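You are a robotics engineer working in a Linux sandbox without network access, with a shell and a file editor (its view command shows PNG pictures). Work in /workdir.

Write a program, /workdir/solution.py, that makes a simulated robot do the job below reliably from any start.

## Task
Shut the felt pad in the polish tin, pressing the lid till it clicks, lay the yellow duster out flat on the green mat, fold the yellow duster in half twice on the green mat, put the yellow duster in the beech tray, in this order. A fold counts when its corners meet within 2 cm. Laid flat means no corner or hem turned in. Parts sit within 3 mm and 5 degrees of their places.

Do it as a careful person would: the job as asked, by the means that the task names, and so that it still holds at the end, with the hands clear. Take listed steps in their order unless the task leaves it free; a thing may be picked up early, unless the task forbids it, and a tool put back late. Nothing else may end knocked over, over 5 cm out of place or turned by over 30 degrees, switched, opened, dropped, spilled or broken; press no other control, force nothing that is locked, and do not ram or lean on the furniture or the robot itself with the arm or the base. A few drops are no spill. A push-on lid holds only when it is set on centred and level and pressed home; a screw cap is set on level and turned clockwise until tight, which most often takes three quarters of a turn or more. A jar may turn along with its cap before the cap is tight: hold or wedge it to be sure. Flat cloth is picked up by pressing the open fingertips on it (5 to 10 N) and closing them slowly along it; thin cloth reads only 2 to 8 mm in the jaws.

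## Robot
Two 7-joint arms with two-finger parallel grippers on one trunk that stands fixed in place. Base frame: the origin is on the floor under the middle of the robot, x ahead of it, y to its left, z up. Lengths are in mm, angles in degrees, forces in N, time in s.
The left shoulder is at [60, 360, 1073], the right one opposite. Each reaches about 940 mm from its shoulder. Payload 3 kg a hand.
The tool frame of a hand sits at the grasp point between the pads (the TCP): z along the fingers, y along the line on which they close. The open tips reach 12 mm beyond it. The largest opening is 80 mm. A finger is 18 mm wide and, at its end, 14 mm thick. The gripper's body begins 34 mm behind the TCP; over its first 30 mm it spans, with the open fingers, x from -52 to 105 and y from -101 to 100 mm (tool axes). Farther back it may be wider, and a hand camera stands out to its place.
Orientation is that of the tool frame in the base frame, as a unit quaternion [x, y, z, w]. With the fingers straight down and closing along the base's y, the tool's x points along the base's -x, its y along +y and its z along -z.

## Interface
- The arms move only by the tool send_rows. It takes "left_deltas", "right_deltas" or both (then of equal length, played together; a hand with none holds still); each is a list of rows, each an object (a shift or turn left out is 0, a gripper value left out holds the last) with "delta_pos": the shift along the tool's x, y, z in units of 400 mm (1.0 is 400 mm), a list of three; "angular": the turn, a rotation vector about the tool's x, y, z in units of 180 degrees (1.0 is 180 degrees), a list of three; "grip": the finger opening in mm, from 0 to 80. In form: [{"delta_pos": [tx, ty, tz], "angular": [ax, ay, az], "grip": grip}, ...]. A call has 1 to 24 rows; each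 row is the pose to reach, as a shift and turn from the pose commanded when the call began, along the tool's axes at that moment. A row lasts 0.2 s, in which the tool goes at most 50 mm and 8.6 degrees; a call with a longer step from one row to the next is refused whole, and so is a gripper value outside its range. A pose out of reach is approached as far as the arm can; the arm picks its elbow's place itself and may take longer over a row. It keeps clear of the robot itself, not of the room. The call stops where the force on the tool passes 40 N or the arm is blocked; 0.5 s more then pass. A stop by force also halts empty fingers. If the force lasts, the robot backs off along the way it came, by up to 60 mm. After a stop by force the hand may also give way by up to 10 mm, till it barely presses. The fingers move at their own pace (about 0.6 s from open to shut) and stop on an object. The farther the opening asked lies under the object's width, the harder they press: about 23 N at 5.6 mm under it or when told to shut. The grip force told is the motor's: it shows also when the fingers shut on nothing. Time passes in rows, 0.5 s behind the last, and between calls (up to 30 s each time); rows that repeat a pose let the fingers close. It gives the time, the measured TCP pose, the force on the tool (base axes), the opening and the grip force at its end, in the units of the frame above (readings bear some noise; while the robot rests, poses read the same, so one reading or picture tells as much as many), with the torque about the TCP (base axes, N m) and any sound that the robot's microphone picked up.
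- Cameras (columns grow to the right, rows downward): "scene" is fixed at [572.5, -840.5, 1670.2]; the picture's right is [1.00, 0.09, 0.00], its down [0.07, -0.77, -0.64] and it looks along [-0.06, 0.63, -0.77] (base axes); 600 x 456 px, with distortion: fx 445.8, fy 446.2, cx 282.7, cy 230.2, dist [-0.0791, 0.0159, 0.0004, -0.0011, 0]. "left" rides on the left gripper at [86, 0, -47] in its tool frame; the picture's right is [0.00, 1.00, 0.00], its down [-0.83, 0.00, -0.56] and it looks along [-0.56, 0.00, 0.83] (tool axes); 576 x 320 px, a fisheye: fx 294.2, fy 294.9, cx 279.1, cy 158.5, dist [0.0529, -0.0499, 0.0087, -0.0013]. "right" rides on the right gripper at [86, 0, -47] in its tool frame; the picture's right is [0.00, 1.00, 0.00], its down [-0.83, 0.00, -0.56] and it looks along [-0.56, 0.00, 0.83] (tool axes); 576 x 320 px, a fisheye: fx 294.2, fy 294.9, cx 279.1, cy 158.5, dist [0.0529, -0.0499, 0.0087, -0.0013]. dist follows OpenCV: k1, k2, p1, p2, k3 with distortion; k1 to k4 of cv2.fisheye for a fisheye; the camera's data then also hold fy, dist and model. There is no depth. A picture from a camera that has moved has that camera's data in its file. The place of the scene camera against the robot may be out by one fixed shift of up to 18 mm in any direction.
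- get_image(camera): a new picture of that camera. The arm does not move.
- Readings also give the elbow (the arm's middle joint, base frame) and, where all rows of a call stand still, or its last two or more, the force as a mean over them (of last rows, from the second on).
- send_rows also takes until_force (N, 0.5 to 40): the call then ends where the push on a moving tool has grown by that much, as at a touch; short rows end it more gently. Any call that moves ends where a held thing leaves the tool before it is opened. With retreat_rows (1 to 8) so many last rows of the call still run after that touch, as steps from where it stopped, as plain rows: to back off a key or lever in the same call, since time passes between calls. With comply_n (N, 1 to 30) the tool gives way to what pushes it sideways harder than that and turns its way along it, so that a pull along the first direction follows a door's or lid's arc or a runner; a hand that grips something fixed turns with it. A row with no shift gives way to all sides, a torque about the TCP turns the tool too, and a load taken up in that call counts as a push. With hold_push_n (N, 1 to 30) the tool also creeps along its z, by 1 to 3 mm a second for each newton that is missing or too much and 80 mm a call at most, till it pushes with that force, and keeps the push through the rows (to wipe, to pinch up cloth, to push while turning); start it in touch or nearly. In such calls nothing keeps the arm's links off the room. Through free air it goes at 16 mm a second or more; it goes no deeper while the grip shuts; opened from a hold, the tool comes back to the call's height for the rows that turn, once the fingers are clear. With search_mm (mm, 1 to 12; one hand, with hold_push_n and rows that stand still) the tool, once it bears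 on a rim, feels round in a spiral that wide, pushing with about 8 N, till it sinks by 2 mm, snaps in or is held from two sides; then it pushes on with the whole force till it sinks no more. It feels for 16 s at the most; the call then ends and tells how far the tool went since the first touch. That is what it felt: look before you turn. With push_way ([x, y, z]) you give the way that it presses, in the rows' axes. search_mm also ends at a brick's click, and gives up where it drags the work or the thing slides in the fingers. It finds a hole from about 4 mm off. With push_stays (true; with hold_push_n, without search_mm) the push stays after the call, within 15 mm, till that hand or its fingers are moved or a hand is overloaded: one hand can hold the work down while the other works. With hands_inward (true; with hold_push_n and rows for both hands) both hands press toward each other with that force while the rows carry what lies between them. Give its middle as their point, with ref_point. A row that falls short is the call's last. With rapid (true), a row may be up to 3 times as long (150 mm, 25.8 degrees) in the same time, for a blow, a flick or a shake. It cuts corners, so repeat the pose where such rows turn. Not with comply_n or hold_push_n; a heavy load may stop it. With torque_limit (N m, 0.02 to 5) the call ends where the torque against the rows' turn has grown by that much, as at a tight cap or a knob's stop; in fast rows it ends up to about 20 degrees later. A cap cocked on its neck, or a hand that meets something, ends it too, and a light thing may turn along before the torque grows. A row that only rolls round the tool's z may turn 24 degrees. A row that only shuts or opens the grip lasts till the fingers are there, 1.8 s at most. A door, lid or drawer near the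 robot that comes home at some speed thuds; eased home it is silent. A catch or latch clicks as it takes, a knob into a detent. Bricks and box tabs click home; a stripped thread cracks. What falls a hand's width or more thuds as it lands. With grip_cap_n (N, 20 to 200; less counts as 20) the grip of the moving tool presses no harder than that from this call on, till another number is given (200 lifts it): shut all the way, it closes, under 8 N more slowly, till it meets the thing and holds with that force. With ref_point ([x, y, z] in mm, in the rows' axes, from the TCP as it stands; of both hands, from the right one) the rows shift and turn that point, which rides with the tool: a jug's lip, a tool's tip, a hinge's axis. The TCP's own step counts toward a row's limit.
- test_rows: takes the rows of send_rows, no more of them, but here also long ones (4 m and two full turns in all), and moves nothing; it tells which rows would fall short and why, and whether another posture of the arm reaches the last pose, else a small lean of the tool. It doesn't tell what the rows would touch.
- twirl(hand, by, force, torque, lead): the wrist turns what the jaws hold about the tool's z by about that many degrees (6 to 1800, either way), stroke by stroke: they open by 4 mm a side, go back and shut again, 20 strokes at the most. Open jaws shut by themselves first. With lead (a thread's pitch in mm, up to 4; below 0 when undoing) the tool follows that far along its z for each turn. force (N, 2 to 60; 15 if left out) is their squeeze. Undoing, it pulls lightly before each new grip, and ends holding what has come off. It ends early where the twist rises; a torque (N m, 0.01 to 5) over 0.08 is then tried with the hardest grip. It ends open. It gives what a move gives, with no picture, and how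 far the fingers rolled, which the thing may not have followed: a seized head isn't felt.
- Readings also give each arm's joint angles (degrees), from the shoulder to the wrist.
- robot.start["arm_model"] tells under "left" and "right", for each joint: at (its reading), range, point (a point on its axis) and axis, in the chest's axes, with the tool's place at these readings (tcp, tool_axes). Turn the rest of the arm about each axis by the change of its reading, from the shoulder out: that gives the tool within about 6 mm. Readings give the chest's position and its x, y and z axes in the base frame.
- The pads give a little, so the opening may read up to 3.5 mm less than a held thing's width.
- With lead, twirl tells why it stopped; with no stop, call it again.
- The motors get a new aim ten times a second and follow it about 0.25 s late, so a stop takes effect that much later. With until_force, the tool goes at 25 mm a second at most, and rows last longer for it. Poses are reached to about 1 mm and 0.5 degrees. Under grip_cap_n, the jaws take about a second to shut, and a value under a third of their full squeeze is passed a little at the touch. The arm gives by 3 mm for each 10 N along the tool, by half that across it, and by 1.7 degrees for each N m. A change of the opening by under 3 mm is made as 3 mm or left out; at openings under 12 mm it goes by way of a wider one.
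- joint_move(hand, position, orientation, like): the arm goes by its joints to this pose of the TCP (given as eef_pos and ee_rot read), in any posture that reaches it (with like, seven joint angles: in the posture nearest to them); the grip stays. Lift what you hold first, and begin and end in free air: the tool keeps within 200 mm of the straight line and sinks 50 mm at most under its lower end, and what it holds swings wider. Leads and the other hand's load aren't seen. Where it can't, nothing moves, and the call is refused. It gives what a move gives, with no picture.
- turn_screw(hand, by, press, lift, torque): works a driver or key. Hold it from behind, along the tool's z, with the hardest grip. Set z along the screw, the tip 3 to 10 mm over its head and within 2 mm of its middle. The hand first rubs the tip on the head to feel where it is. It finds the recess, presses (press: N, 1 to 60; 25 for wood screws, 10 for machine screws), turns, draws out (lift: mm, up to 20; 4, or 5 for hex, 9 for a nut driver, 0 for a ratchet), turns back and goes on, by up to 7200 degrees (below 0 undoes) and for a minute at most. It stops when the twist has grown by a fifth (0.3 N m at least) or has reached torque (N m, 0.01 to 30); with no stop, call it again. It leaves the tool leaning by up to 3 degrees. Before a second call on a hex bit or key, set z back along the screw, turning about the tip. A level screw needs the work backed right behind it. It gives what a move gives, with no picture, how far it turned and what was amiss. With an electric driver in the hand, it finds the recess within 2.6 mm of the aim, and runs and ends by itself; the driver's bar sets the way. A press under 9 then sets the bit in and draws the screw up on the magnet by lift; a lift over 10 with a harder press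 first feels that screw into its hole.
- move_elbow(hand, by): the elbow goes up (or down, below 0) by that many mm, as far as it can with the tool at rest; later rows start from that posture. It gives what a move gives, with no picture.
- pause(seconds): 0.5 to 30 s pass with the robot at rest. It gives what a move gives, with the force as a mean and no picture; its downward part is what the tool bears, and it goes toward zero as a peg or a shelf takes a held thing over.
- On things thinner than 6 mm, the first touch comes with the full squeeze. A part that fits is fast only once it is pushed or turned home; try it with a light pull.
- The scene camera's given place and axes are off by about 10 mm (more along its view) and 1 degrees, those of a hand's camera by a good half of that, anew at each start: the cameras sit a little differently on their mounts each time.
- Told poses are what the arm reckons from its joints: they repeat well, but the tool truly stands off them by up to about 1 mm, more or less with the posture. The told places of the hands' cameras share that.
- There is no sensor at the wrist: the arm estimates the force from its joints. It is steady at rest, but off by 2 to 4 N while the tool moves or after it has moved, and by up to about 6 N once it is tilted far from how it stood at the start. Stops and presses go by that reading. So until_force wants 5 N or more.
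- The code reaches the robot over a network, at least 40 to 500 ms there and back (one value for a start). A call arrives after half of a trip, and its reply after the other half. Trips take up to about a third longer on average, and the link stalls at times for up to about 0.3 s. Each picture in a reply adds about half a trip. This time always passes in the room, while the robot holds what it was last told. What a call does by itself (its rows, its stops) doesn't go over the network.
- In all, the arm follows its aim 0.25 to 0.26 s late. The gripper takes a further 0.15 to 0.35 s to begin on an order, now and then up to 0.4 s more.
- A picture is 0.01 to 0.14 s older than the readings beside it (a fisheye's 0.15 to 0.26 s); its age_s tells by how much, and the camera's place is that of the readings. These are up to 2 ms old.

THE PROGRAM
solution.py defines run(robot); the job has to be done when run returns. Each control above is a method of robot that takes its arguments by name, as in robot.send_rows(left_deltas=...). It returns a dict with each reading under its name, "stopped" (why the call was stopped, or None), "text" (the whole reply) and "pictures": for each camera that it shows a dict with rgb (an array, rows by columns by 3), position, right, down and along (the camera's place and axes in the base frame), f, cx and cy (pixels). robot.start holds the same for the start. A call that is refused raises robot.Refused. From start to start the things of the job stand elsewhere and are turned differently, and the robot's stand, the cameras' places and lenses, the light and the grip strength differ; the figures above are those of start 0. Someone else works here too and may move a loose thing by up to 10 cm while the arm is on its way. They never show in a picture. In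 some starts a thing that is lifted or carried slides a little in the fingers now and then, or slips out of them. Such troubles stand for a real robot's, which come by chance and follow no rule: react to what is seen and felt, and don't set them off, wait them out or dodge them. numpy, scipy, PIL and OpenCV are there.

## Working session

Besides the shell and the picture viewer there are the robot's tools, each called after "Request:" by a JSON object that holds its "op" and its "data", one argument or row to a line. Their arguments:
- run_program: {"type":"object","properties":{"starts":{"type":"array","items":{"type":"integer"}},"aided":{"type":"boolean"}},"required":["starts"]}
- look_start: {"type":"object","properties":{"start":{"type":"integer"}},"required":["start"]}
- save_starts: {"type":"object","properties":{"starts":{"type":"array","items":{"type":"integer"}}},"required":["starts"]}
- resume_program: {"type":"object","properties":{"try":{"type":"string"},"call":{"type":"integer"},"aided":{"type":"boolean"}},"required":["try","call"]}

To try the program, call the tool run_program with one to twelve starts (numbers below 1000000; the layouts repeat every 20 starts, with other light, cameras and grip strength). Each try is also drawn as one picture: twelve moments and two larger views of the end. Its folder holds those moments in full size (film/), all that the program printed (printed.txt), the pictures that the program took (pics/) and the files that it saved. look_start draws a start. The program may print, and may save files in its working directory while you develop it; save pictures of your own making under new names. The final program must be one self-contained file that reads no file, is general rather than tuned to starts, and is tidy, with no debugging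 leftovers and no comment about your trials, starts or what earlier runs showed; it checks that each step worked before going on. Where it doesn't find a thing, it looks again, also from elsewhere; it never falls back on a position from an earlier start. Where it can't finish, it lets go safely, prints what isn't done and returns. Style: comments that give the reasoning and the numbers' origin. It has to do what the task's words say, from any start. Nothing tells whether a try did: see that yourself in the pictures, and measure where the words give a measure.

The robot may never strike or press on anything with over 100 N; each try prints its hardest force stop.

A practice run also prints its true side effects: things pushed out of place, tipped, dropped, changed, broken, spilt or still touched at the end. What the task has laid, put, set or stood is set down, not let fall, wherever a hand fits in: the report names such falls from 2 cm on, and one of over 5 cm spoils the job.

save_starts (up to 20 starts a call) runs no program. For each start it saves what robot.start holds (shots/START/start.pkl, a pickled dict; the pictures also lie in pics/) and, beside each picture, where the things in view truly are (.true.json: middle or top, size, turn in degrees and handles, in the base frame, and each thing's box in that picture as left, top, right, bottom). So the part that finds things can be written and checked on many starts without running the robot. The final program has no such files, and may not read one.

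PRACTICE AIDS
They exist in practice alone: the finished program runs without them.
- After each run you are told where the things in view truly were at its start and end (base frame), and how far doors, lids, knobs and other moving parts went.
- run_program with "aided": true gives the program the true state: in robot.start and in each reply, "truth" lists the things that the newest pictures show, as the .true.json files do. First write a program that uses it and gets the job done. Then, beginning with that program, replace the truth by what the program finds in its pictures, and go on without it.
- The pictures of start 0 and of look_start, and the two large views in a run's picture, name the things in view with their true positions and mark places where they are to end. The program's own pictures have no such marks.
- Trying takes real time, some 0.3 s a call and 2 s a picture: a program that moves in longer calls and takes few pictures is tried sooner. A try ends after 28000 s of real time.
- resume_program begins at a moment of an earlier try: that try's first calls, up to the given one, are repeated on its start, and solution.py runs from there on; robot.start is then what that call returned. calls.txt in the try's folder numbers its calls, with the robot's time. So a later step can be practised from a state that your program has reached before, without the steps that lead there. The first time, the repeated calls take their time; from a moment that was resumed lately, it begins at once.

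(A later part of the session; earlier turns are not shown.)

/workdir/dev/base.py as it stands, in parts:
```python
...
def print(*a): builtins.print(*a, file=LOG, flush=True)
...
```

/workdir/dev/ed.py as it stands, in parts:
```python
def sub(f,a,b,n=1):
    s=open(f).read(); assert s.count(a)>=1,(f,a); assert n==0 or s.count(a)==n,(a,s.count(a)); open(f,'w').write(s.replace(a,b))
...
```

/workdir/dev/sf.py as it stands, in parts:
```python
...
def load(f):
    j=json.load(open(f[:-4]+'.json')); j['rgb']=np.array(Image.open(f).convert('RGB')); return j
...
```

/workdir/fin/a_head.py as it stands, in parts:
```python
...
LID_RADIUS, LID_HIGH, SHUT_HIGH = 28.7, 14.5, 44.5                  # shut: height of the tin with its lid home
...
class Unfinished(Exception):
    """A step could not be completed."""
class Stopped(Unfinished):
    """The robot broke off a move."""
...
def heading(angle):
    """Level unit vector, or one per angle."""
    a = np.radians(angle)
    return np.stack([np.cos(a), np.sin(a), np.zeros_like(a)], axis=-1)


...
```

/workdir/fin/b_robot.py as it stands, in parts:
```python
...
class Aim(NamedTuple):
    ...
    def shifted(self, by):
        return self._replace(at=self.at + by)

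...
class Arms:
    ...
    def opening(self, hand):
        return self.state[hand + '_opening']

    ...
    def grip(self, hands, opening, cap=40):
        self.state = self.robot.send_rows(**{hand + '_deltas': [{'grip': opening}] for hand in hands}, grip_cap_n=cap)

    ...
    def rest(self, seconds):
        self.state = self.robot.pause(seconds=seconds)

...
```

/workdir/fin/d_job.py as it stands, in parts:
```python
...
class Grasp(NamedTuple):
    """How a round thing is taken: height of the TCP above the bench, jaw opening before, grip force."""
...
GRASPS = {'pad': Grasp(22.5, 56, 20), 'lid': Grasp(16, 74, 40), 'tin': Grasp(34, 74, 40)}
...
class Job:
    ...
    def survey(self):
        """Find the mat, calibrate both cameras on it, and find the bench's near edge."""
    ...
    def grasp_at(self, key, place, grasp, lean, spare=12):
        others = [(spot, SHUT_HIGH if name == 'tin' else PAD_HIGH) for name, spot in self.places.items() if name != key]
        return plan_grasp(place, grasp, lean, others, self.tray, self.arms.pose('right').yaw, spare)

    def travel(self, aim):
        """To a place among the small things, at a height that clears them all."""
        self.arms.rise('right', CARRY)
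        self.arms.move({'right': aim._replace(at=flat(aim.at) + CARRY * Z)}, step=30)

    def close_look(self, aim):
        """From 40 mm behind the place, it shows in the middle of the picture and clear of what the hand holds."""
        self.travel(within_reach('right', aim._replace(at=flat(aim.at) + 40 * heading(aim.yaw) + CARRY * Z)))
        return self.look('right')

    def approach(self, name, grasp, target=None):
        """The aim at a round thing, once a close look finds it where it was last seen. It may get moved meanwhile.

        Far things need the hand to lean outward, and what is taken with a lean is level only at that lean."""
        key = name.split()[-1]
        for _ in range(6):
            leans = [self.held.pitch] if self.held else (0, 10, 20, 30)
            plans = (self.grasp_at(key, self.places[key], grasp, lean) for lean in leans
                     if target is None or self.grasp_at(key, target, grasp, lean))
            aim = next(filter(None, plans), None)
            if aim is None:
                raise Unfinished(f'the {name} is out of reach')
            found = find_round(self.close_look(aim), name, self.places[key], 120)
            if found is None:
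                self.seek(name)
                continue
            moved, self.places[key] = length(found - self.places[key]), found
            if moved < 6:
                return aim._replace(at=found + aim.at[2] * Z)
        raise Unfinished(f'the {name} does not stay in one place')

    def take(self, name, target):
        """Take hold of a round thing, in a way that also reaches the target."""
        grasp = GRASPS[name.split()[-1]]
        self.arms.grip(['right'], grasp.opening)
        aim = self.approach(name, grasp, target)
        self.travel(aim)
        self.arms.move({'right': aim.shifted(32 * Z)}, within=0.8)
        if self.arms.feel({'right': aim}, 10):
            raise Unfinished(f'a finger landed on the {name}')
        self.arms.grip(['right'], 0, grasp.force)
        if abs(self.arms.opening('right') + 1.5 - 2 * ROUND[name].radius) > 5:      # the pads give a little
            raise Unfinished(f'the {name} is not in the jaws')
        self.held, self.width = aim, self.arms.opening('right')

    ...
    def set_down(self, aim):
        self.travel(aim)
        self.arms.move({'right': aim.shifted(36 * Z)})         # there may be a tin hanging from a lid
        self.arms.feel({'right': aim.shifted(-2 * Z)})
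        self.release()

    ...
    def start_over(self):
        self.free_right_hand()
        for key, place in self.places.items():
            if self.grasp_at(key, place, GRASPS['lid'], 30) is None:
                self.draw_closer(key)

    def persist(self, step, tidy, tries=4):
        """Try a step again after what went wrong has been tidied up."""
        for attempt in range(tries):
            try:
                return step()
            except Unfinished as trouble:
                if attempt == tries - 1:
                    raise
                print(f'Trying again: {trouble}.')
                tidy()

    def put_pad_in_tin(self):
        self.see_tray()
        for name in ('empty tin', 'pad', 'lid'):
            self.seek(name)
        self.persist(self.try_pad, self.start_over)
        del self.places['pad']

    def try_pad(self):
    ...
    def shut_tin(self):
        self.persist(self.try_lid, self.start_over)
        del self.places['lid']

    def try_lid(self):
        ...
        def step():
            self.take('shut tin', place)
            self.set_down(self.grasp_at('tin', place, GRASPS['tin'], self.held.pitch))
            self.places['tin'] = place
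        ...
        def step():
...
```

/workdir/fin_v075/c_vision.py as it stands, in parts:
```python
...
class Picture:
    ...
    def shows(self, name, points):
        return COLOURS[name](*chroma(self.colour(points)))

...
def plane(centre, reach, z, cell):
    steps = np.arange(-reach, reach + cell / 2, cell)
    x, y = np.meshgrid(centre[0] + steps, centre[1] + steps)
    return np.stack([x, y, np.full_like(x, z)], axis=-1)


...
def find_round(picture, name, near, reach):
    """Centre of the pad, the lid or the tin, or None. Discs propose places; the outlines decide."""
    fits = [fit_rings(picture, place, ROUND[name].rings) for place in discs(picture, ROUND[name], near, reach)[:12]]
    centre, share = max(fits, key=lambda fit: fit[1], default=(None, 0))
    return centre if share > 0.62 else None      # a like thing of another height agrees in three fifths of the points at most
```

Request:
{"op": "run_program", "data": {
  "starts": [503,504,505,506,507,508,509,510,511,514,517,518]
}}

```text
start 503: the program ran to its end; ended at 631 s after 354 calls; force stops 0; side effects: none; picture: runs/143_start503/film.png
truly, at the start (base frame, mm): polish tin middle [797.0, -227.0, 760.0], turned -96.0 degrees; felt pad middle [684.0, -434.0, 749.0], turned 109.0 degrees; red tin lid middle [732.0, -544.0, 748.0], turned -136.0 degrees; yellow duster middle [570.0, 139.0, 765.0], its own corners [[476.0, 42.0, 761.0], [407.0, 86.0, 761.0], [666.0, 239.0, 774.0], [735.0, 188.0, 761.0]], 38% lying open; green mat top [538.0, -100.0, 740.0], turned -90.0 degrees; beech tray top [509.0, -421.0, 746.0], turned -93.0 degrees; beech tray middle [509.0, -421.0, 753.0], turned -93.0 degrees; polished walnut board middle [570.0, 139.0, 750.0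], turned -69.0 degrees; raised ash panel middle [563.0, 385.0, 808.0], turned -90.0 degrees; oak end rail middle [418.0, 360.0, 750.0], turned -91.0 degrees; raised ash panel middle [633.0, 385.0, 808.0], turned -90.0 degrees
truly, at the end (base frame, mm): polish tin middle [799.0, -226.0, 760.0], turned -100.0 degrees; red tin lid middle [799.0, -226.0, 778.0], turned -139.0 degrees; yellow duster middle [505.0, -424.0, 751.0], its own corners [[426.0, -487.0, 752.0], [420.0, -483.0, 750.0], [421.0, -491.0, 749.0], [424.0, -485.0, 747.0]], 27% lying open; green mat top [538.0, -100.0, 740.0], turned -90.0 degrees; beech tray top [510.0, -421.0, 746.0], turned -93.0 degrees; polished walnut board middle [569.0, 166.0, 750.0], turned -76.0 degrees; raised ash panel middle [563.0, 385.0, 808.0], turned -90.0 degrees; oak end rail middle [418.0, 360.0, 750.0], turned -91.0 degrees; raised ash panel middle [633.0, 385.0, 808.0], turned -90.0 degrees; beech tray middle [510.0, -421.0, 753.0], turned -93.0 degrees; oak double grooved rail middle [418.0, 430.0, 750.0], turned -88.0 degrees
Trying again: the lid is not in the jaws.
Done.

start 504: the program ran to its end; ended at 528 s after 333 calls; force stops 0; side effects: none; picture: runs/143_start504/film.png
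truly, at the start (base frame, mm): polish tin middle [816.0, -486.0, 760.0], turned -64.0 degrees; felt pad middle [892.0, -272.0, 749.0], turned 143.0 degrees; red tin lid middle [689.0, -586.0, 748.0], turned 69.0 degrees; yellow duster middle [569.0, 218.0, 755.0], its own corners [[449.0, 163.0, 741.0], [400.0, 226.0, 741.0], [692.0, 273.0, 743.0], [737.0, 203.0, 753.0]], 38% lying open; green mat top [588.0, -100.0, 740.0], turned -90.0 degrees; beech tray top [566.0, -325.0, 746.0], turned -69.0 degrees; polished walnut board middle [705.0, 117.0, 750.0], turned -109.0 degrees; raised ash panel middle [613.0, 385.0, 808.0], turned -90.0 degrees; oak end rail middle [468.0, 360.0, 750.0], turned -91.0 degrees; raised ash panel middle [683.0, 385.0, 808.0], turned -90.0 degrees; oak double grooved rail middle [468.0, 430.0, 750.0], turned -88.0 degrees
truly, at the end (base frame, mm): polish tin middle [818.0, -486.0, 760.0], turned -65.0 degrees; red tin lid middle [818.0, -486.0, 778.0], turned 69.0 degrees; yellow duster middle [564.0, -327.0, 751.0], its own corners [[517.0, -416.0, 752.0], [513.0, -417.0, 750.0], [514.0, -423.0, 749.0], [515.0, -415.0, 747.0]], 27% lying open; green mat top [588.0, -100.0, 740.0], turned -90.0 degrees; beech tray top [565.0, -326.0, 746.0], turned -69.0 degrees; raised ash panel middle [613.0, 385.0, 808.0], turned -90.0 degrees; oak end rail middle [468.0, 360.0, 750.0], turned -91.0 degrees; polished walnut board middle [707.0, 154.0, 750.0], turned -100.0 degrees; raised ash panel middle [683.0, 385.0, 808.0], turned -90.0 degrees; oak double grooved rail middle [468.0, 430.0, 750.0], turned -88.0 degrees; beech tray middle [565.0, -326.0, 753.0], turned -69.0 degrees; oak end rail middle [468.0, 500.0, 750.0], turned -85.0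 degrees
Done.

start 505: the program ran to its end; ended at 248 s after 195 calls; force stops 0; side effects: none; picture: runs/143_start505/film.png
truly, at the start (base frame, mm): polish tin middle [670.0, -219.0, 760.0], turned 33.0 degrees; felt pad middle [609.0, -334.0, 749.0], turned -135.0 degrees; red tin lid middle [762.0, -253.0, 748.0], turned 176.0 degrees; yellow duster middle [522.0, 335.0, 763.0], its own corners [[396.0, 284.0, 761.0], [358.0, 348.0, 741.0], [648.0, 390.0, 774.0], [693.0, 316.0, 761.0]], 37% lying open; green mat top [538.0, 50.0, 740.0], turned -90.0 degrees; beech tray top [443.0, -268.0, 746.0], turned -88.0 degrees; polished walnut board middle [587.0, 302.0, 750.0], turned -75.0 degrees; beech tray middle [443.0, -268.0, 753.0], turned -88.0 degrees; raised ash panel middle [563.0, 535.0, 808.0], turned -90.0 degrees; raised ash panel middle [633.0, 535.0, 808.0], turned -90.0 degrees
truly, at the end (base frame, mm): polish tin middle [670.0, -219.0, 760.0], turned 33.0 degrees; felt pad middle [672.0, -217.0, 770.0], turned -123.0 degrees; red tin lid middle [762.0, -253.0, 748.0], turned 176.0 degrees; yellow duster middle [522.0, 335.0, 763.0], its own corners [[396.0, 284.0, 761.0], [358.0, 348.0, 741.0], [648.0, 390.0, 774.0], [693.0, 316.0, 761.0]], 37% lying open; green mat top [538.0, 50.0, 740.0], turned -90.0 degrees; beech tray top [443.0, -268.0, 746.0], turned -88.0 degrees; raised ash panel middle [563.0, 535.0, 808.0], turned -90.0 degrees; raised ash panel middle [633.0, 535.0, 808.0], turned -90.0 degrees; oak end rail middle [418.0, 510.0, 750.0], turned -91.0 degrees; oak double grooved rail middle [418.0, 580.0, 750.0], turned -88.0 degrees; polished walnut board middle [587.0, 302.0, 750.0], turned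 -75.0 degrees; oak end rail middle [418.0, 650.0, 750.0], turned -85.0 degrees; beech tray middle [443.0, -268.0, 753.0], turned -88.0 degrees
Trying again: a move was stopped (stopped in row 2 (right hand): the held thing left the tool; the commanded pose is now the measured one).
Trying again: the pad does not stay in one place.
Trying again: the pad does not stay in one place.
Stopped: the pad does not stay in one place. Not done: put the pad in the tin, shut the tin, clear the mat, lay the duster flat, fold it once, fold it again, put it in the tray, put back what was moved aside.

start 506: the program ran to its end; ended at 549 s after 325 calls; force stops 0; side effects: none; picture: runs/143_start506/film.png
truly, at the start (base frame, mm): polish tin middle [787.0, -346.0, 760.0], turned 105.0 degrees; felt pad middle [702.0, -526.0, 749.0], turned -6.0 degrees; red tin lid middle [543.0, -532.0, 748.0], turned 169.0 degrees; yellow duster middle [516.0, 184.0, 765.0], its own corners [[393.0, 129.0, 761.0], [346.0, 195.0, 761.0], [642.0, 242.0, 773.0], [688.0, 169.0, 761.0]], 37% lying open; green mat top [538.0, -100.0, 740.0], turned -90.0 degrees; beech tray top [520.0, -327.0, 746.0], turned -94.0 degrees; polished walnut board middle [509.0, 154.0, 750.0], turned -97.0 degrees; beech tray middle [520.0, -327.0, 753.0], turned -94.0 degrees; oak end rail middle [418.0, 360.0, 750.0], turned -91.0 degrees; raised ash panel middle [563.0, 385.0, 808.0], turned -90.0 degrees
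truly, at the end (base frame, mm): polish tin middle [788.0, -345.0, 760.0], turned 106.0 degrees; red tin lid middle [788.0, -345.0, 778.0], turned 173.0 degrees; yellow duster middle [520.0, -326.0, 751.0], its own corners [[442.0, -388.0, 752.0], [438.0, -388.0, 750.0], [436.0, -394.0, 749.0], [440.0, -387.0, 747.0]], 27% lying open; green mat top [538.0, -100.0, 740.0], turned -90.0 degrees; beech tray top [521.0, -326.0, 746.0], turned -94.0 degrees; polished walnut board middle [509.0, 154.0, 750.0], turned -97.0 degrees; raised ash panel middle [563.0, 385.0, 808.0], turned -90.0 degrees; oak end rail middle [418.0, 360.0, 750.0], turned -91.0 degrees; raised ash panel middle [633.0, 385.0, 808.0], turned -90.0 degrees; oak double grooved rail middle [418.0, 430.0, 750.0], turned -88.0 degrees; beech tray middle [521.0, -326.0, 753.0], turned -94.0 degrees; oak end rail middle [418.0, 500.0, 750.0], turned -85.0 degrees
Done.

start 507: the program ran to its end; ended at 650 s after 331 calls; force stops 0; side effects: none; picture: runs/143_start507/film.png
truly, at the start (base frame, mm): polish tin middle [642.0, -272.0, 760.0], turned -67.0 degrees; felt pad middle [783.0, -170.0, 749.0], turned 77.0 degrees; red tin lid middle [829.0, -428.0, 748.0], turned -153.0 degrees; yellow duster middle [524.0, 241.0, 765.0], its own corners [[401.0, 184.0, 761.0], [354.0, 247.0, 759.0], [649.0, 301.0, 774.0], [696.0, 228.0, 761.0]], 37% lying open; green mat top [538.0, -50.0, 740.0], turned -90.0 degrees; beech tray top [449.0, -333.0, 746.0], turned -82.0 degrees; polished walnut board middle [555.0, 231.0, 750.0], turned -93.0 degrees; raised ash panel middle [633.0, 435.0, 808.0], turned -90.0 degrees; raised ash panel middle [563.0, 435.0, 808.0], turned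 -90.0 degrees; oak end rail middle [418.0, 410.0, 750.0], turned -91.0 degrees; oak double grooved rail middle [418.0, 480.0, 750.0], turned -88.0 degrees
truly, at the end (base frame, mm): polish tin middle [644.0, -268.0, 760.0], turned -67.0 degrees; red tin lid middle [644.0, -268.0, 778.0], turned -149.0 degrees; yellow duster middle [446.0, -332.0, 751.0], its own corners [[383.0, -410.0, 752.0], [378.0, -411.0, 750.0], [379.0, -417.0, 749.0], [381.0, -410.0, 747.0]], 27% lying open; green mat top [538.0, -50.0, 740.0], turned -90.0 degrees; beech tray top [450.0, -334.0, 746.0], turned -82.0 degrees; polished walnut board middle [555.0, 231.0, 750.0], turned -93.0 degrees; raised ash panel middle [563.0, 435.0, 808.0], turned -90.0 degrees; oak end rail middle [418.0, 410.0, 750.0], turned -91.0 degrees; raised ash panel middle [633.0, 435.0, 808.0], turned -90.0 degrees; beech tray middle [450.0, -334.0, 753.0], turned -82.0 degrees; oak double grooved rail middle [418.0, 480.0, 750.0], turned -88.0 degrees; oak end rail middle [418.0, 550.0, 750.0], turned -85.0 degrees
Done.

start 508: the program ran to its end; ended at 538 s after 315 calls; force stops 0; side effects: none; picture: runs/143_start508/film.png
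truly, at the start (base frame, mm): polish tin middle [658.0, -255.0, 760.0], turned 92.0 degrees; felt pad middle [835.0, -171.0, 749.0], turned -136.0 degrees; red tin lid middle [684.0, -372.0, 748.0], turned 119.0 degrees; yellow duster middle [527.0, 341.0, 765.0], its own corners [[409.0, 275.0, 761.0], [357.0, 336.0, 760.0], [647.0, 410.0, 774.0], [700.0, 341.0, 761.0]], 37% lying open; green mat top [538.0, 50.0, 740.0], turned -90.0 degrees; beech tray top [474.0, -224.0, 746.0], turned -101.0 degrees; beech tray middle [474.0, -224.0, 753.0], turned -101.0 degrees; polished walnut board middle [559.0, 340.0, 750.0], turned -97.0 degrees; raised ash panel middle [563.0, 535.0, 808.0], turned -90.0 degrees; oak end rail middle [418.0, 510.0, 750.0], turned -91.0 degrees; raised ash panel middle [633.0, 535.0, 808.0], turned -90.0 degrees; oak double grooved rail middle [418.0, 580.0, 750.0], turned -88.0 degrees
truly, at the end (base frame, mm): polish tin middle [654.0, -259.0, 760.0], turned 89.0 degrees; red tin lid middle [654.0, -259.0, 778.0], turned 114.0 degrees; yellow duster middle [466.0, -225.0, 751.0], its own corners [[381.0, -283.0, 751.0], [376.0, -277.0, 750.0], [377.0, -280.0, 748.0], [379.0, -274.0, 747.0]], 27% lying open; green mat top [538.0, 50.0, 740.0], turned -90.0 degrees; beech tray top [474.0, -226.0, 746.0], turned -101.0 degrees; polished walnut board middle [559.0, 340.0, 750.0], turned -97.0 degrees; raised ash panel middle [563.0, 535.0, 808.0], turned -90.0 degrees; oak end rail middle [418.0, 510.0, 750.0], turned -91.0 degrees; raised ash panel middle [633.0, 535.0, 808.0], turned -90.0 degrees; beech tray middle [474.0, -226.0, 753.0], turned -101.0 degrees; oak double grooved rail middle [418.0, 580.0, 750.0], turned -88.0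 degrees
Done.

start 509: the program ran to its end; ended at 574 s after 356 calls; force stops 0; side effects: none; picture: runs/143_start509/film.png
truly, at the start (base frame, mm): polish tin middle [825.0, -203.0, 760.0], turned 124.0 degrees; felt pad middle [878.0, -327.0, 749.0], turned 42.0 degrees; red tin lid middle [808.0, -504.0, 748.0], turned -78.0 degrees; yellow duster middle [567.0, 180.0, 759.0], its own corners [[451.0, 122.0, 741.0], [397.0, 184.0, 741.0], [690.0, 242.0, 772.0], [739.0, 171.0, 761.0]], 37% lying open; green mat top [588.0, -100.0, 740.0], turned -90.0 degrees; beech tray top [521.0, -360.0, 746.0], turned -72.0 degrees; polished walnut board middle [701.0, 149.0, 750.0], turned -95.0 degrees; raised ash panel middle [613.0, 385.0, 808.0], turned -90.0 degrees; oak end rail middle [468.0, 360.0, 750.0], turned -91.0 degrees; raised ash panel middle [683.0, 385.0, 808.0], turned -90.0 degrees; oak double grooved rail middle [468.0, 430.0, 750.0], turned -88.0 degrees
truly, at the end (base frame, mm): polish tin middle [826.0, -203.0, 760.0], turned 124.0 degrees; red tin lid middle [826.0, -203.0, 778.0], turned -76.0 degrees; yellow duster middle [513.0, -367.0, 754.0], its own corners [[458.0, -448.0, 750.0], [455.0, -449.0, 747.0], [465.0, -455.0, 747.0], [472.0, -447.0, 747.0]], 26% lying open; green mat top [588.0, -100.0, 740.0], turned -90.0 degrees; beech tray top [520.0, -361.0, 746.0], turned -72.0 degrees; polished walnut board middle [701.0, 149.0, 750.0], turned -95.0 degrees; oak end rail middle [468.0, 360.0, 750.0], turned -91.0 degrees; raised ash panel middle [613.0, 385.0, 808.0], turned -90.0 degrees; beech tray middle [520.0, -361.0, 753.0], turned -72.0 degrees; raised ash panel middle [683.0, 385.0,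 808.0], turned -90.0 degrees; oak double grooved rail middle [468.0, 430.0, 750.0], turned -88.0 degrees
Trying again: the pad is out of reach.
Done.

start 510: the program ran to its end; ended at 505 s after 320 calls; force stops 0; side effects: none; picture: runs/143_start510/film.png
truly, at the start (base frame, mm): polish tin middle [582.0, -373.0, 760.0], turned -51.0 degrees; felt pad middle [704.0, -296.0, 749.0], turned -123.0 degrees; red tin lid middle [756.0, -383.0, 748.0], turned 90.0 degrees; yellow duster middle [467.0, 292.0, 764.0], its own corners [[344.0, 233.0, 761.0], [296.0, 299.0, 759.0], [591.0, 354.0, 770.0], [639.0, 282.0, 761.0]], 37% lying open; green mat top [488.0, 0.0, 740.0], turned -90.0 degrees; beech tray top [407.0, -306.0, 746.0], turned -89.0 degrees; beech tray middle [407.0, -306.0, 753.0], turned -89.0 degrees; polished walnut board middle [490.0, 244.0, 750.0], turned -93.0 degrees; raised ash panel middle [583.0, 485.0, 808.0], turned -90.0 degrees; raised ash panel middle [513.0, 485.0, 808.0], turned -90.0 degrees
truly, at the end (base frame, mm): polish tin middle [581.0, -372.0, 760.0], turned -51.0 degrees; red tin lid middle [581.0, -372.0, 778.0], turned 90.0 degrees; yellow duster middle [397.0, -305.0, 754.0], its own corners [[327.0, -368.0, 761.0], [325.0, -368.0, 758.0], [326.0, -375.0, 751.0], [328.0, -369.0, 751.0]], 26% lying open; green mat top [488.0, 0.0, 740.0], turned -90.0 degrees; beech tray top [407.0, -306.0, 746.0], turned -89.0 degrees; polished walnut board middle [490.0, 244.0, 750.0], turned -93.0 degrees; raised ash panel middle [513.0, 485.0, 808.0], turned -90.0 degrees; beech tray middle [407.0, -306.0, 753.0], turned -89.0 degrees; raised ash panel middle [583.0, 485.0, 808.0], turned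 -90.0 degrees; oak end rail middle [368.0, 460.0, 750.0], turned -91.0 degrees; oak double grooved rail middle [368.0, 530.0, 750.0], turned -88.0 degrees
Done.

start 511: the program ran to its end; ended at 504 s after 306 calls; force stops 0; side effects: none; picture: runs/143_start511/film.png
truly, at the start (base frame, mm): polish tin middle [725.0, -277.0, 760.0], turned 112.0 degrees; felt pad middle [642.0, -276.0, 749.0], turned 106.0 degrees; red tin lid middle [711.0, -372.0, 748.0], turned -146.0 degrees; yellow duster middle [521.0, 235.0, 763.0], its own corners [[398.0, 184.0, 753.0], [355.0, 249.0, 741.0], [648.0, 290.0, 773.0], [692.0, 214.0, 761.0]], 37% lying open; green mat top [538.0, -50.0, 740.0], turned -90.0 degrees; beech tray top [448.0, -391.0, 746.0], turned -90.0 degrees; polished walnut board middle [598.0, 223.0, 750.0], turned -93.0 degrees; beech tray middle [448.0, -391.0, 753.0], turned -90.0 degrees; raised ash panel middle [563.0, 435.0, 808.0], turned -90.0 degrees; raised ash panel middle [633.0, 435.0, 808.0], turned -90.0 degrees
truly, at the end (base frame, mm): polish tin middle [725.0, -276.0, 760.0], turned 112.0 degrees; red tin lid middle [725.0, -276.0, 778.0], turned -147.0 degrees; yellow duster middle [444.0, -391.0, 751.0], its own corners [[369.0, -458.0, 753.0], [363.0, -457.0, 751.0], [364.0, -464.0, 750.0], [367.0, -459.0, 747.0]], 28% lying open; green mat top [538.0, -50.0, 740.0], turned -90.0 degrees; beech tray top [448.0, -391.0, 746.0], turned -90.0 degrees; polished walnut board middle [598.0, 223.0, 750.0], turned -93.0 degrees; raised ash panel middle [563.0, 435.0, 808.0], turned -90.0 degrees; oak end rail middle [418.0, 410.0, 750.0], turned -91.0 degrees; raised ash panel middle [633.0,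 435.0, 808.0], turned -90.0 degrees; beech tray middle [448.0, -391.0, 753.0], turned -90.0 degrees; oak double grooved rail middle [418.0, 480.0, 750.0], turned -88.0 degrees; oak end rail middle [418.0, 550.0, 750.0], turned -85.0 degrees
Done.

start 514: the program ran to its end; ended at 505 s after 326 calls; force stops 0; side effects: none; picture: runs/143_start514/film.png
truly, at the start (base frame, mm): polish tin middle [737.0, -305.0, 760.0], turned -6.0 degrees; felt pad middle [654.0, -307.0, 749.0], turned 3.0 degrees; red tin lid middle [792.0, -419.0, 748.0], turned -10.0 degrees; yellow duster middle [570.0, 237.0, 758.0], its own corners [[451.0, 179.0, 760.0], [400.0, 233.0, 741.0], [691.0, 304.0, 763.0], [742.0, 235.0, 761.0]], 36% lying open; green mat top [588.0, -50.0, 740.0], turned -90.0 degrees; beech tray top [493.0, -393.0, 746.0], turned -88.0 degrees; polished walnut board middle [652.0, 173.0, 750.0], turned -73.0 degrees; beech tray middle [493.0, -393.0, 753.0], turned -88.0 degrees; raised ash panel middle [683.0, 435.0, 808.0], turned -90.0 degrees; raised ash panel middle [613.0, 435.0, 808.0], turned -90.0 degrees
truly, at the end (base frame, mm): polish tin middle [738.0, -304.0, 760.0], turned -5.0 degrees; red tin lid middle [738.0, -304.0, 778.0], turned -11.0 degrees; yellow duster middle [491.0, -393.0, 751.0], its own corners [[416.0, -461.0, 752.0], [410.0, -459.0, 750.0], [413.0, -467.0, 748.0], [416.0, -462.0, 747.0]], 28% lying open; green mat top [588.0, -50.0, 740.0], turned -90.0 degrees; beech tray top [493.0, -395.0, 746.0], turned -88.0 degrees; polished walnut board middle [652.0, 204.0, 750.0], turned -80.0 degrees; oak end rail middle [468.0, 410.0, 750.0], turned -91.0 degrees; raised ash panel middle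 [613.0, 435.0, 808.0], turned -90.0 degrees; beech tray middle [493.0, -395.0, 753.0], turned -88.0 degrees; raised ash panel middle [683.0, 435.0, 808.0], turned -90.0 degrees; oak double grooved rail middle [468.0, 480.0, 750.0], turned -88.0 degrees
Done.

start 517: the program ran to its end; ended at 524 s after 343 calls; force stops 0; side effects: none; picture: runs/143_start517/film.png
truly, at the start (base frame, mm): polish tin middle [813.0, -56.0, 760.0], turned 125.0 degrees; felt pad middle [731.0, -190.0, 749.0], turned -73.0 degrees; red tin lid middle [673.0, -357.0, 748.0], turned 119.0 degrees; yellow duster middle [567.0, 391.0, 764.0], its own corners [[447.0, 329.0, 761.0], [397.0, 391.0, 761.0], [690.0, 456.0, 773.0], [740.0, 387.0, 761.0]], 38% lying open; green mat top [588.0, 100.0, 740.0], turned -90.0 degrees; beech tray top [522.0, -141.0, 746.0], turned -108.0 degrees; beech tray middle [522.0, -141.0, 753.0], turned -108.0 degrees; polished walnut board middle [573.0, 358.0, 750.0], turned -75.0 degrees; raised ash panel middle [613.0, 585.0, 808.0], turned -90.0 degrees; oak end rail middle [468.0, 560.0, 750.0], turned -91.0 degrees; raised ash panel middle [683.0, 585.0, 808.0], turned -90.0 degrees
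truly, at the end (base frame, mm): polish tin middle [815.0, -55.0, 760.0], turned 124.0 degrees; red tin lid middle [815.0, -55.0, 778.0], turned 130.0 degrees; yellow duster middle [521.0, -142.0, 751.0], its own corners [[429.0, -192.0, 751.0], [425.0, -190.0, 749.0], [425.0, -184.0, 748.0], [431.0, -179.0, 747.0]], 27% lying open; green mat top [588.0, 100.0, 740.0], turned -90.0 degrees; beech tray top [522.0, -141.0, 746.0], turned -108.0 degrees; polished walnut board middle [573.0, 366.0, 750.0], turned -77.0 degrees; oak end rail middle [468.0, 560.0, 750.0], turned -91.0 degrees; raised ash panel middle [613.0, 585.0, 808.0], turned -90.0 degrees; raised ash panel middle [683.0, 585.0, 808.0], turned -90.0 degrees; beech tray middle [522.0, -141.0, 753.0], turned -108.0 degrees; oak double grooved rail middle [468.0, 630.0, 750.0], turned -88.0 degrees; oak end rail middle [468.0, 700.0, 750.0], turned -85.0 degrees
Done.

start 518: the program ran to its end; ended at 531 s after 343 calls; force stops 0; side effects: none; picture: runs/143_start518/film.png
truly, at the start (base frame, mm): polish tin middle [766.0, -279.0, 760.0], turned -110.0 degrees; felt pad middle [866.0, -290.0, 749.0], turned 103.0 degrees; red tin lid middle [770.0, -467.0, 748.0], turned -6.0 degrees; yellow duster middle [572.0, 242.0, 764.0], its own corners [[452.0, 181.0, 761.0], [408.0, 244.0, 743.0], [694.0, 308.0, 773.0], [744.0, 237.0, 761.0]], 37% lying open; green mat top [588.0, -50.0, 740.0], turned -90.0 degrees; beech tray top [537.0, -312.0, 746.0], turned -89.0 degrees; polished walnut board middle [618.0, 251.0, 750.0], turned -80.0 degrees; raised ash panel middle [613.0, 435.0, 808.0], turned -90.0 degrees; beech tray middle [537.0, -312.0, 753.0], turned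 -89.0 degrees; raised ash panel middle [683.0, 435.0, 808.0], turned -90.0 degrees; oak end rail middle [468.0, 410.0, 750.0], turned -91.0 degrees; oak double grooved rail middle [468.0, 480.0, 750.0], turned -88.0 degrees; oak end rail middle [468.0, 550.0, 750.0], turned -85.0 degrees
truly, at the end (base frame, mm): polish tin middle [768.0, -279.0, 760.0], turned -109.0 degrees; red tin lid middle [768.0, -279.0, 778.0], turned -1.0 degrees; yellow duster middle [532.0, -312.0, 751.0], its own corners [[460.0, -383.0, 753.0], [455.0, -383.0, 751.0], [458.0, -389.0, 748.0], [458.0, -381.0, 747.0]], 27% lying open; green mat top [588.0, -50.0, 740.0], turned -90.0 degrees; beech tray top [536.0, -313.0, 746.0], turned -89.0 degrees; polished walnut board middle [618.0, 251.0, 750.0], turned -80.0 degrees; oak end rail middle [468.0, 410.0, 750.0], turned -91.0 degrees; raised ash panel middle [613.0, 435.0, 808.0], turned -90.0 degrees; beech tray middle [536.0, -313.0, 753.0], turned -89.0 degrees; raised ash panel middle [683.0, 435.0, 808.0], turned -90.0 degrees; oak double grooved rail middle [468.0, 480.0, 750.0], turned -88.0 degrees; oak end rail middle [468.0, 550.0, 750.0], turned -85.0 degrees
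Done.
```

```bash
cd /workdir; python dev/zoomlate.py 143:509 143:510; python - <<'E'
import glob,os
from PIL import Image, ImageDraw
a=Image.open('viz/a.png').crop((780,0,1560,520))
fs=[f for f in sorted(glob.glob('runs/143_start505/pics/*right.png')) if not os.path.basename(f).startswith('000')][10:22]
im=Image.new('RGB',(780+640,560)); im.paste(a,(0,0)); d=ImageDraw.Draw(im)
for i,f in enumerate(fs):
    x,y=780+i%3*213,i//3*140; im.paste(Image.open(f).crop((45,0,531,320)).resize((213,140)),(x,y)); d.text((x+2,y+2),os.path.basename(f)[:3],fill=(255,0,0))
im.save('viz/a.png')
E
sed -n 62,90p runs/143_start505/calls.txt | tr '\n' ';'
```

```text
62 81.3 s send_rows;63 82.5 s send_rows;64 84.2 s send_rows;65 85.7 s send_rows;66 86.8 s pause;67 87.0 s get_image;68 88.1 s send_rows;69 90.0 s send_rows;70 91.1 s pause;71 91.3 s get_image;72 94.1 s send_rows;73 95.3 s pause;74 95.4 s get_image;75 96.6 s send_rows;76 98.4 s send_rows;77 99.6 s pause;78 99.7 s get_image;79 102.5 s send_rows;80 103.7 s pause;81 103.8 s get_image;82 105.0 s send_rows;83 106.8 s send_rows;84 108.0 s pause;85 108.2 s get_image;86 111.0 s send_rows;87 112.2 s pause;88 112.3 s get_image;89 113.5 s send_rows;90 115.3 s send_rows;
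```

View /workdir/viz/a.png

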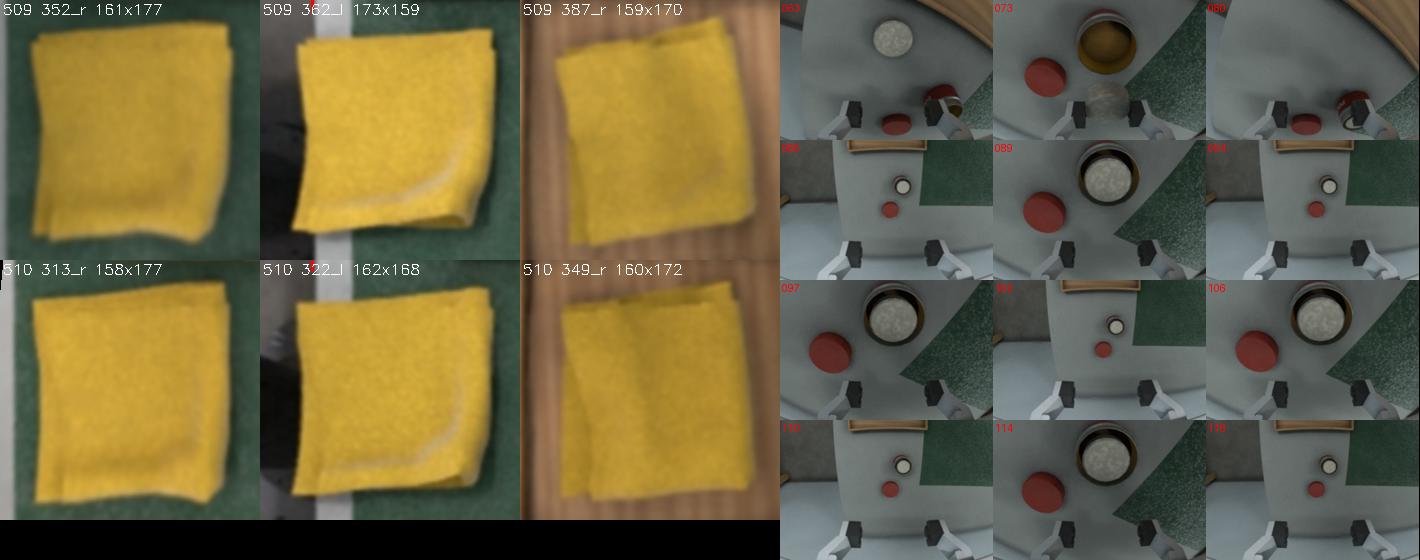

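```bash
cd /workdir && python dev/sf.py 143 >/dev/null; python - <<'E'
import pickle,cv2,numpy as np
from PIL import Image
S=pickle.load(open('dev/sf.pk','rb'))
T=[]
for r in ('143','129'):
    ks=[k for k in sorted(S) if f'/{r}_' in k]
    for k in ks:
        t=S[k][3].copy(); cv2.putText(t,k.split('start')[1],(2,14),0,0.5,(255,255,255),1); T.append(t)
    while len(T)%6: T.append(T[0]*0)
Image.fromarray(np.vstack([np.hstack(T[k:k+6]) for k in range(0,len(T),6)])).save('viz/a.png')
E
```

```text
(no output)
```

View /workdir/viz/a.png

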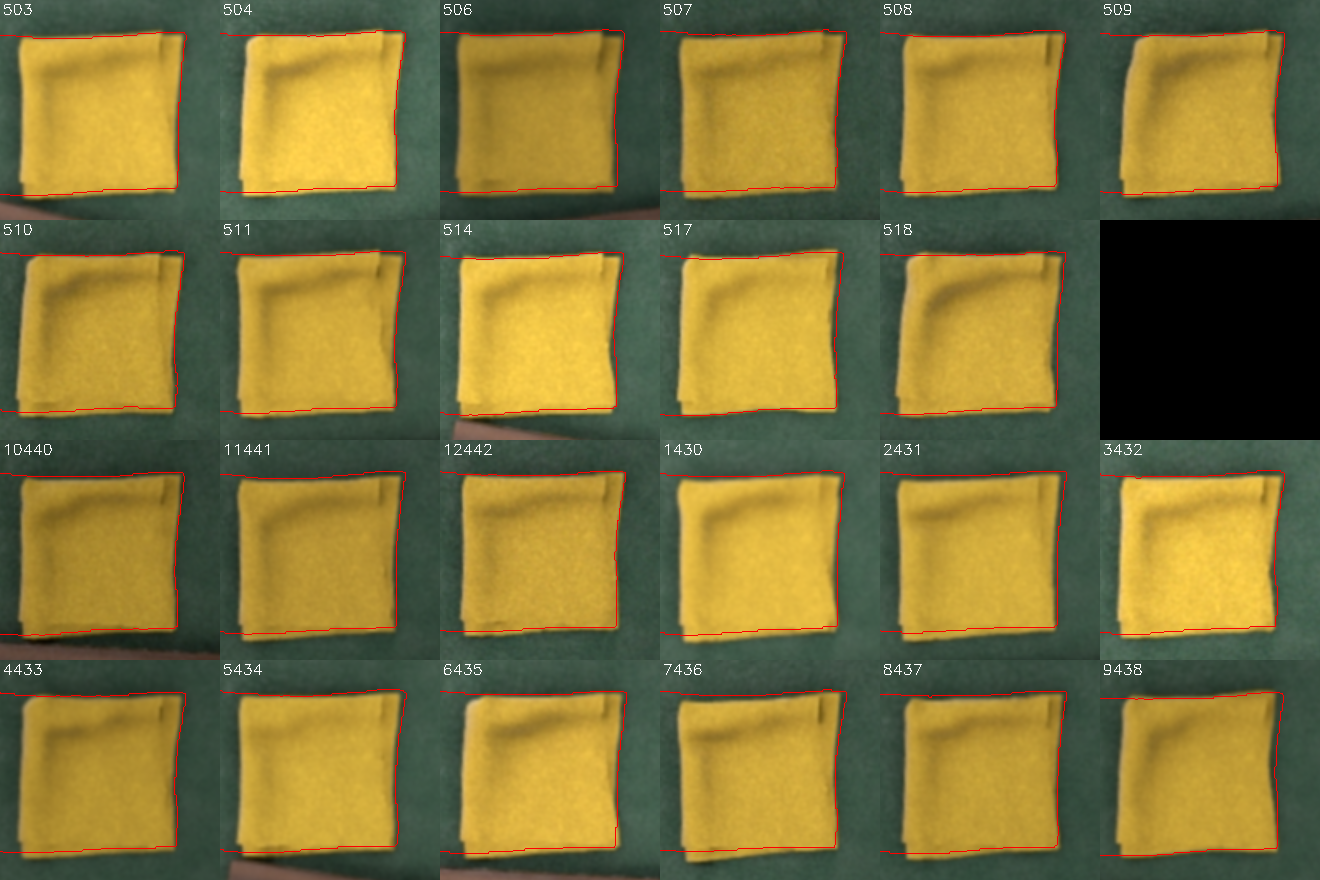

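```bash
cd /workdir && cp fin/d_job.py fin/d_job_v143.py && python - <<'E'
exec(open('/workdir/dev/ed.py').read())
sub(J,'''    def approach(self, name, grasp, target=None):
        """The aim at a round thing, once a close look finds it where it was last seen. It may get moved meanwhile.

        Far things need the hand to lean outward, and what is taken with a lean is level only at that lean."""
        key = name.split()[-1]
        for _ in range(6):
            leans = [self.held.pitch] if self.held else (0, 10, 20, 30)
            plans = (self.grasp_at(key, self.places[key], grasp, lean) for lean in leans
                     if target is None or self.grasp_at(key, target, grasp, lean))
            aim = next(filter(None, plans), None)
            if aim is None:
                raise Unfinished(f'the {name} is out of reach')
            found =''','''    def aim_at(self, key, grasp, target=None):
        """Far things need the hand to lean outward, and what is taken with a lean is level only at that lean."""
        for lean in [self.held.pitch] if self.held else (0, 10, 20, 30):
            aim = self.grasp_at(key, self.places[key], grasp, lean)
            if aim and (target is None or self.grasp_at(key, target, grasp, lean)):
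                return aim
        raise Unfinished(f'the {key} is out of reach')

    def approach(self, name, grasp, target=None):
        """The aim at a round thing, once a close look finds it where it was last seen. It may get moved meanwhile."""
        key = name.split()[-1]
        for _ in range(6):
            aim = self.aim_at(key, grasp, target)
            found =''')
sub(J,'''        aim = self.approach(name, grasp, target)
        self.travel(aim)
''','''        self.seize(name, self.approach(name, grasp, target), grasp)

    def seize(self, name, aim, grasp):
        self.travel(aim)
''')
sub(J,'''    def persist(self, step, tidy, tries=4):
        """Try a step again after what went wrong has been tidied up."""
        for attempt in range(tries):
            try:
                return step()
            except Unfinished as trouble:
                if attempt == tries - 1:
                    raise
                print(f'Trying again: {trouble}.')
                tidy()
''','''    def persist(self, step, tidy, tries=5):
        """Try a step again after what went wrong has been tidied up, unless the tidying finds the step done."""
        for attempt in range(tries):
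            try:
                if not (attempt and tidy()):
                    step()
                return
            except Unfinished as trouble:
                if attempt == tries - 1:
                    raise
                print(f'Trying again: {trouble}.')
''')
sub(J,'''        self.persist(self.try_pad, self.start_over)
        del self.places['pad']
''','''        self.persist(self.try_pad, self.recover_pad)
        del self.places['pad']

    def recover_pad(self):
        """Returns whether the pad lies in the tin, as it may when it slipped out right above it."""
        self.start_over()
        return find_round(self.close_look(self.aim_at('tin', GRASPS['tin'])), 'filled tin', self.places['tin'], 40) is not None
''')
sub(J,'''        self.persist(self.try_lid, self.start_over)
        del self.places['lid']
''','''        self.persist(self.try_lid, self.recover_lid)
        del self.places['lid']

    def recover_lid(self):
        """A lid that slipped out above the tin may lie loose on it. It goes back to the bench, to be taken level again."""
        self.start_over()
        grasp = Grasp(SHUT_HIGH + 6, 80, 40)       # the pads cover the lid's skirt however high it rides on the neck
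        aim = self.aim_at('tin', grasp, self.places['lid'])
        if self.close_look(aim).shows('red', plane(aim.at, 12, aim.at[2], 2.0)).mean() > 0.7:
            self.arms.grip(['right'], grasp.opening)
            self.seize('lid', aim, grasp)
            self.set_down(self.grasp_at('lid', self.places['lid'], GRASPS['lid'], aim.pitch))
''')
E
sh dev/mk.sh fin/a_head.py fin/b_robot.py fin/c_vision.py fin/d_job.py; cat >> solution.py <<'E'

_bring = Job.bring
DROPPED = set()
def bring(self, name, aim):
    if name in DROPPED: return _bring(self, name, aim)
    DROPPED.add(name)
    rng = np.random.default_rng(int(abs(self.places['tin'][0]) * 10))
    off = heading(rng.uniform(0, 360)) * (rng.uniform(0, 9) if name == 'lid' else rng.uniform(0, 4))
    _bring(self, name, aim.shifted(off))
    self.arms.grip(['right'], self.arms.opening('right') + 8)
    self.arms.rest(0.5)
    out = self.arms.robot.get_image(camera='scene')
    print(name, off.round(1), [(t['name'], t.get('middle')) for t in out['truth'] if 'tin' in t['name'] or 'pad' in t['name']])
    raise Stopped('test drop')
Job.bring = bring
def run(robot):
    job = Job(robot)
    try:
        job.survey(); job.put_pad_in_tin(); job.shut_tin(); print('ok')
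    except Unfinished as t: print('FAILED', t)
E
```

```text
(no output)
```

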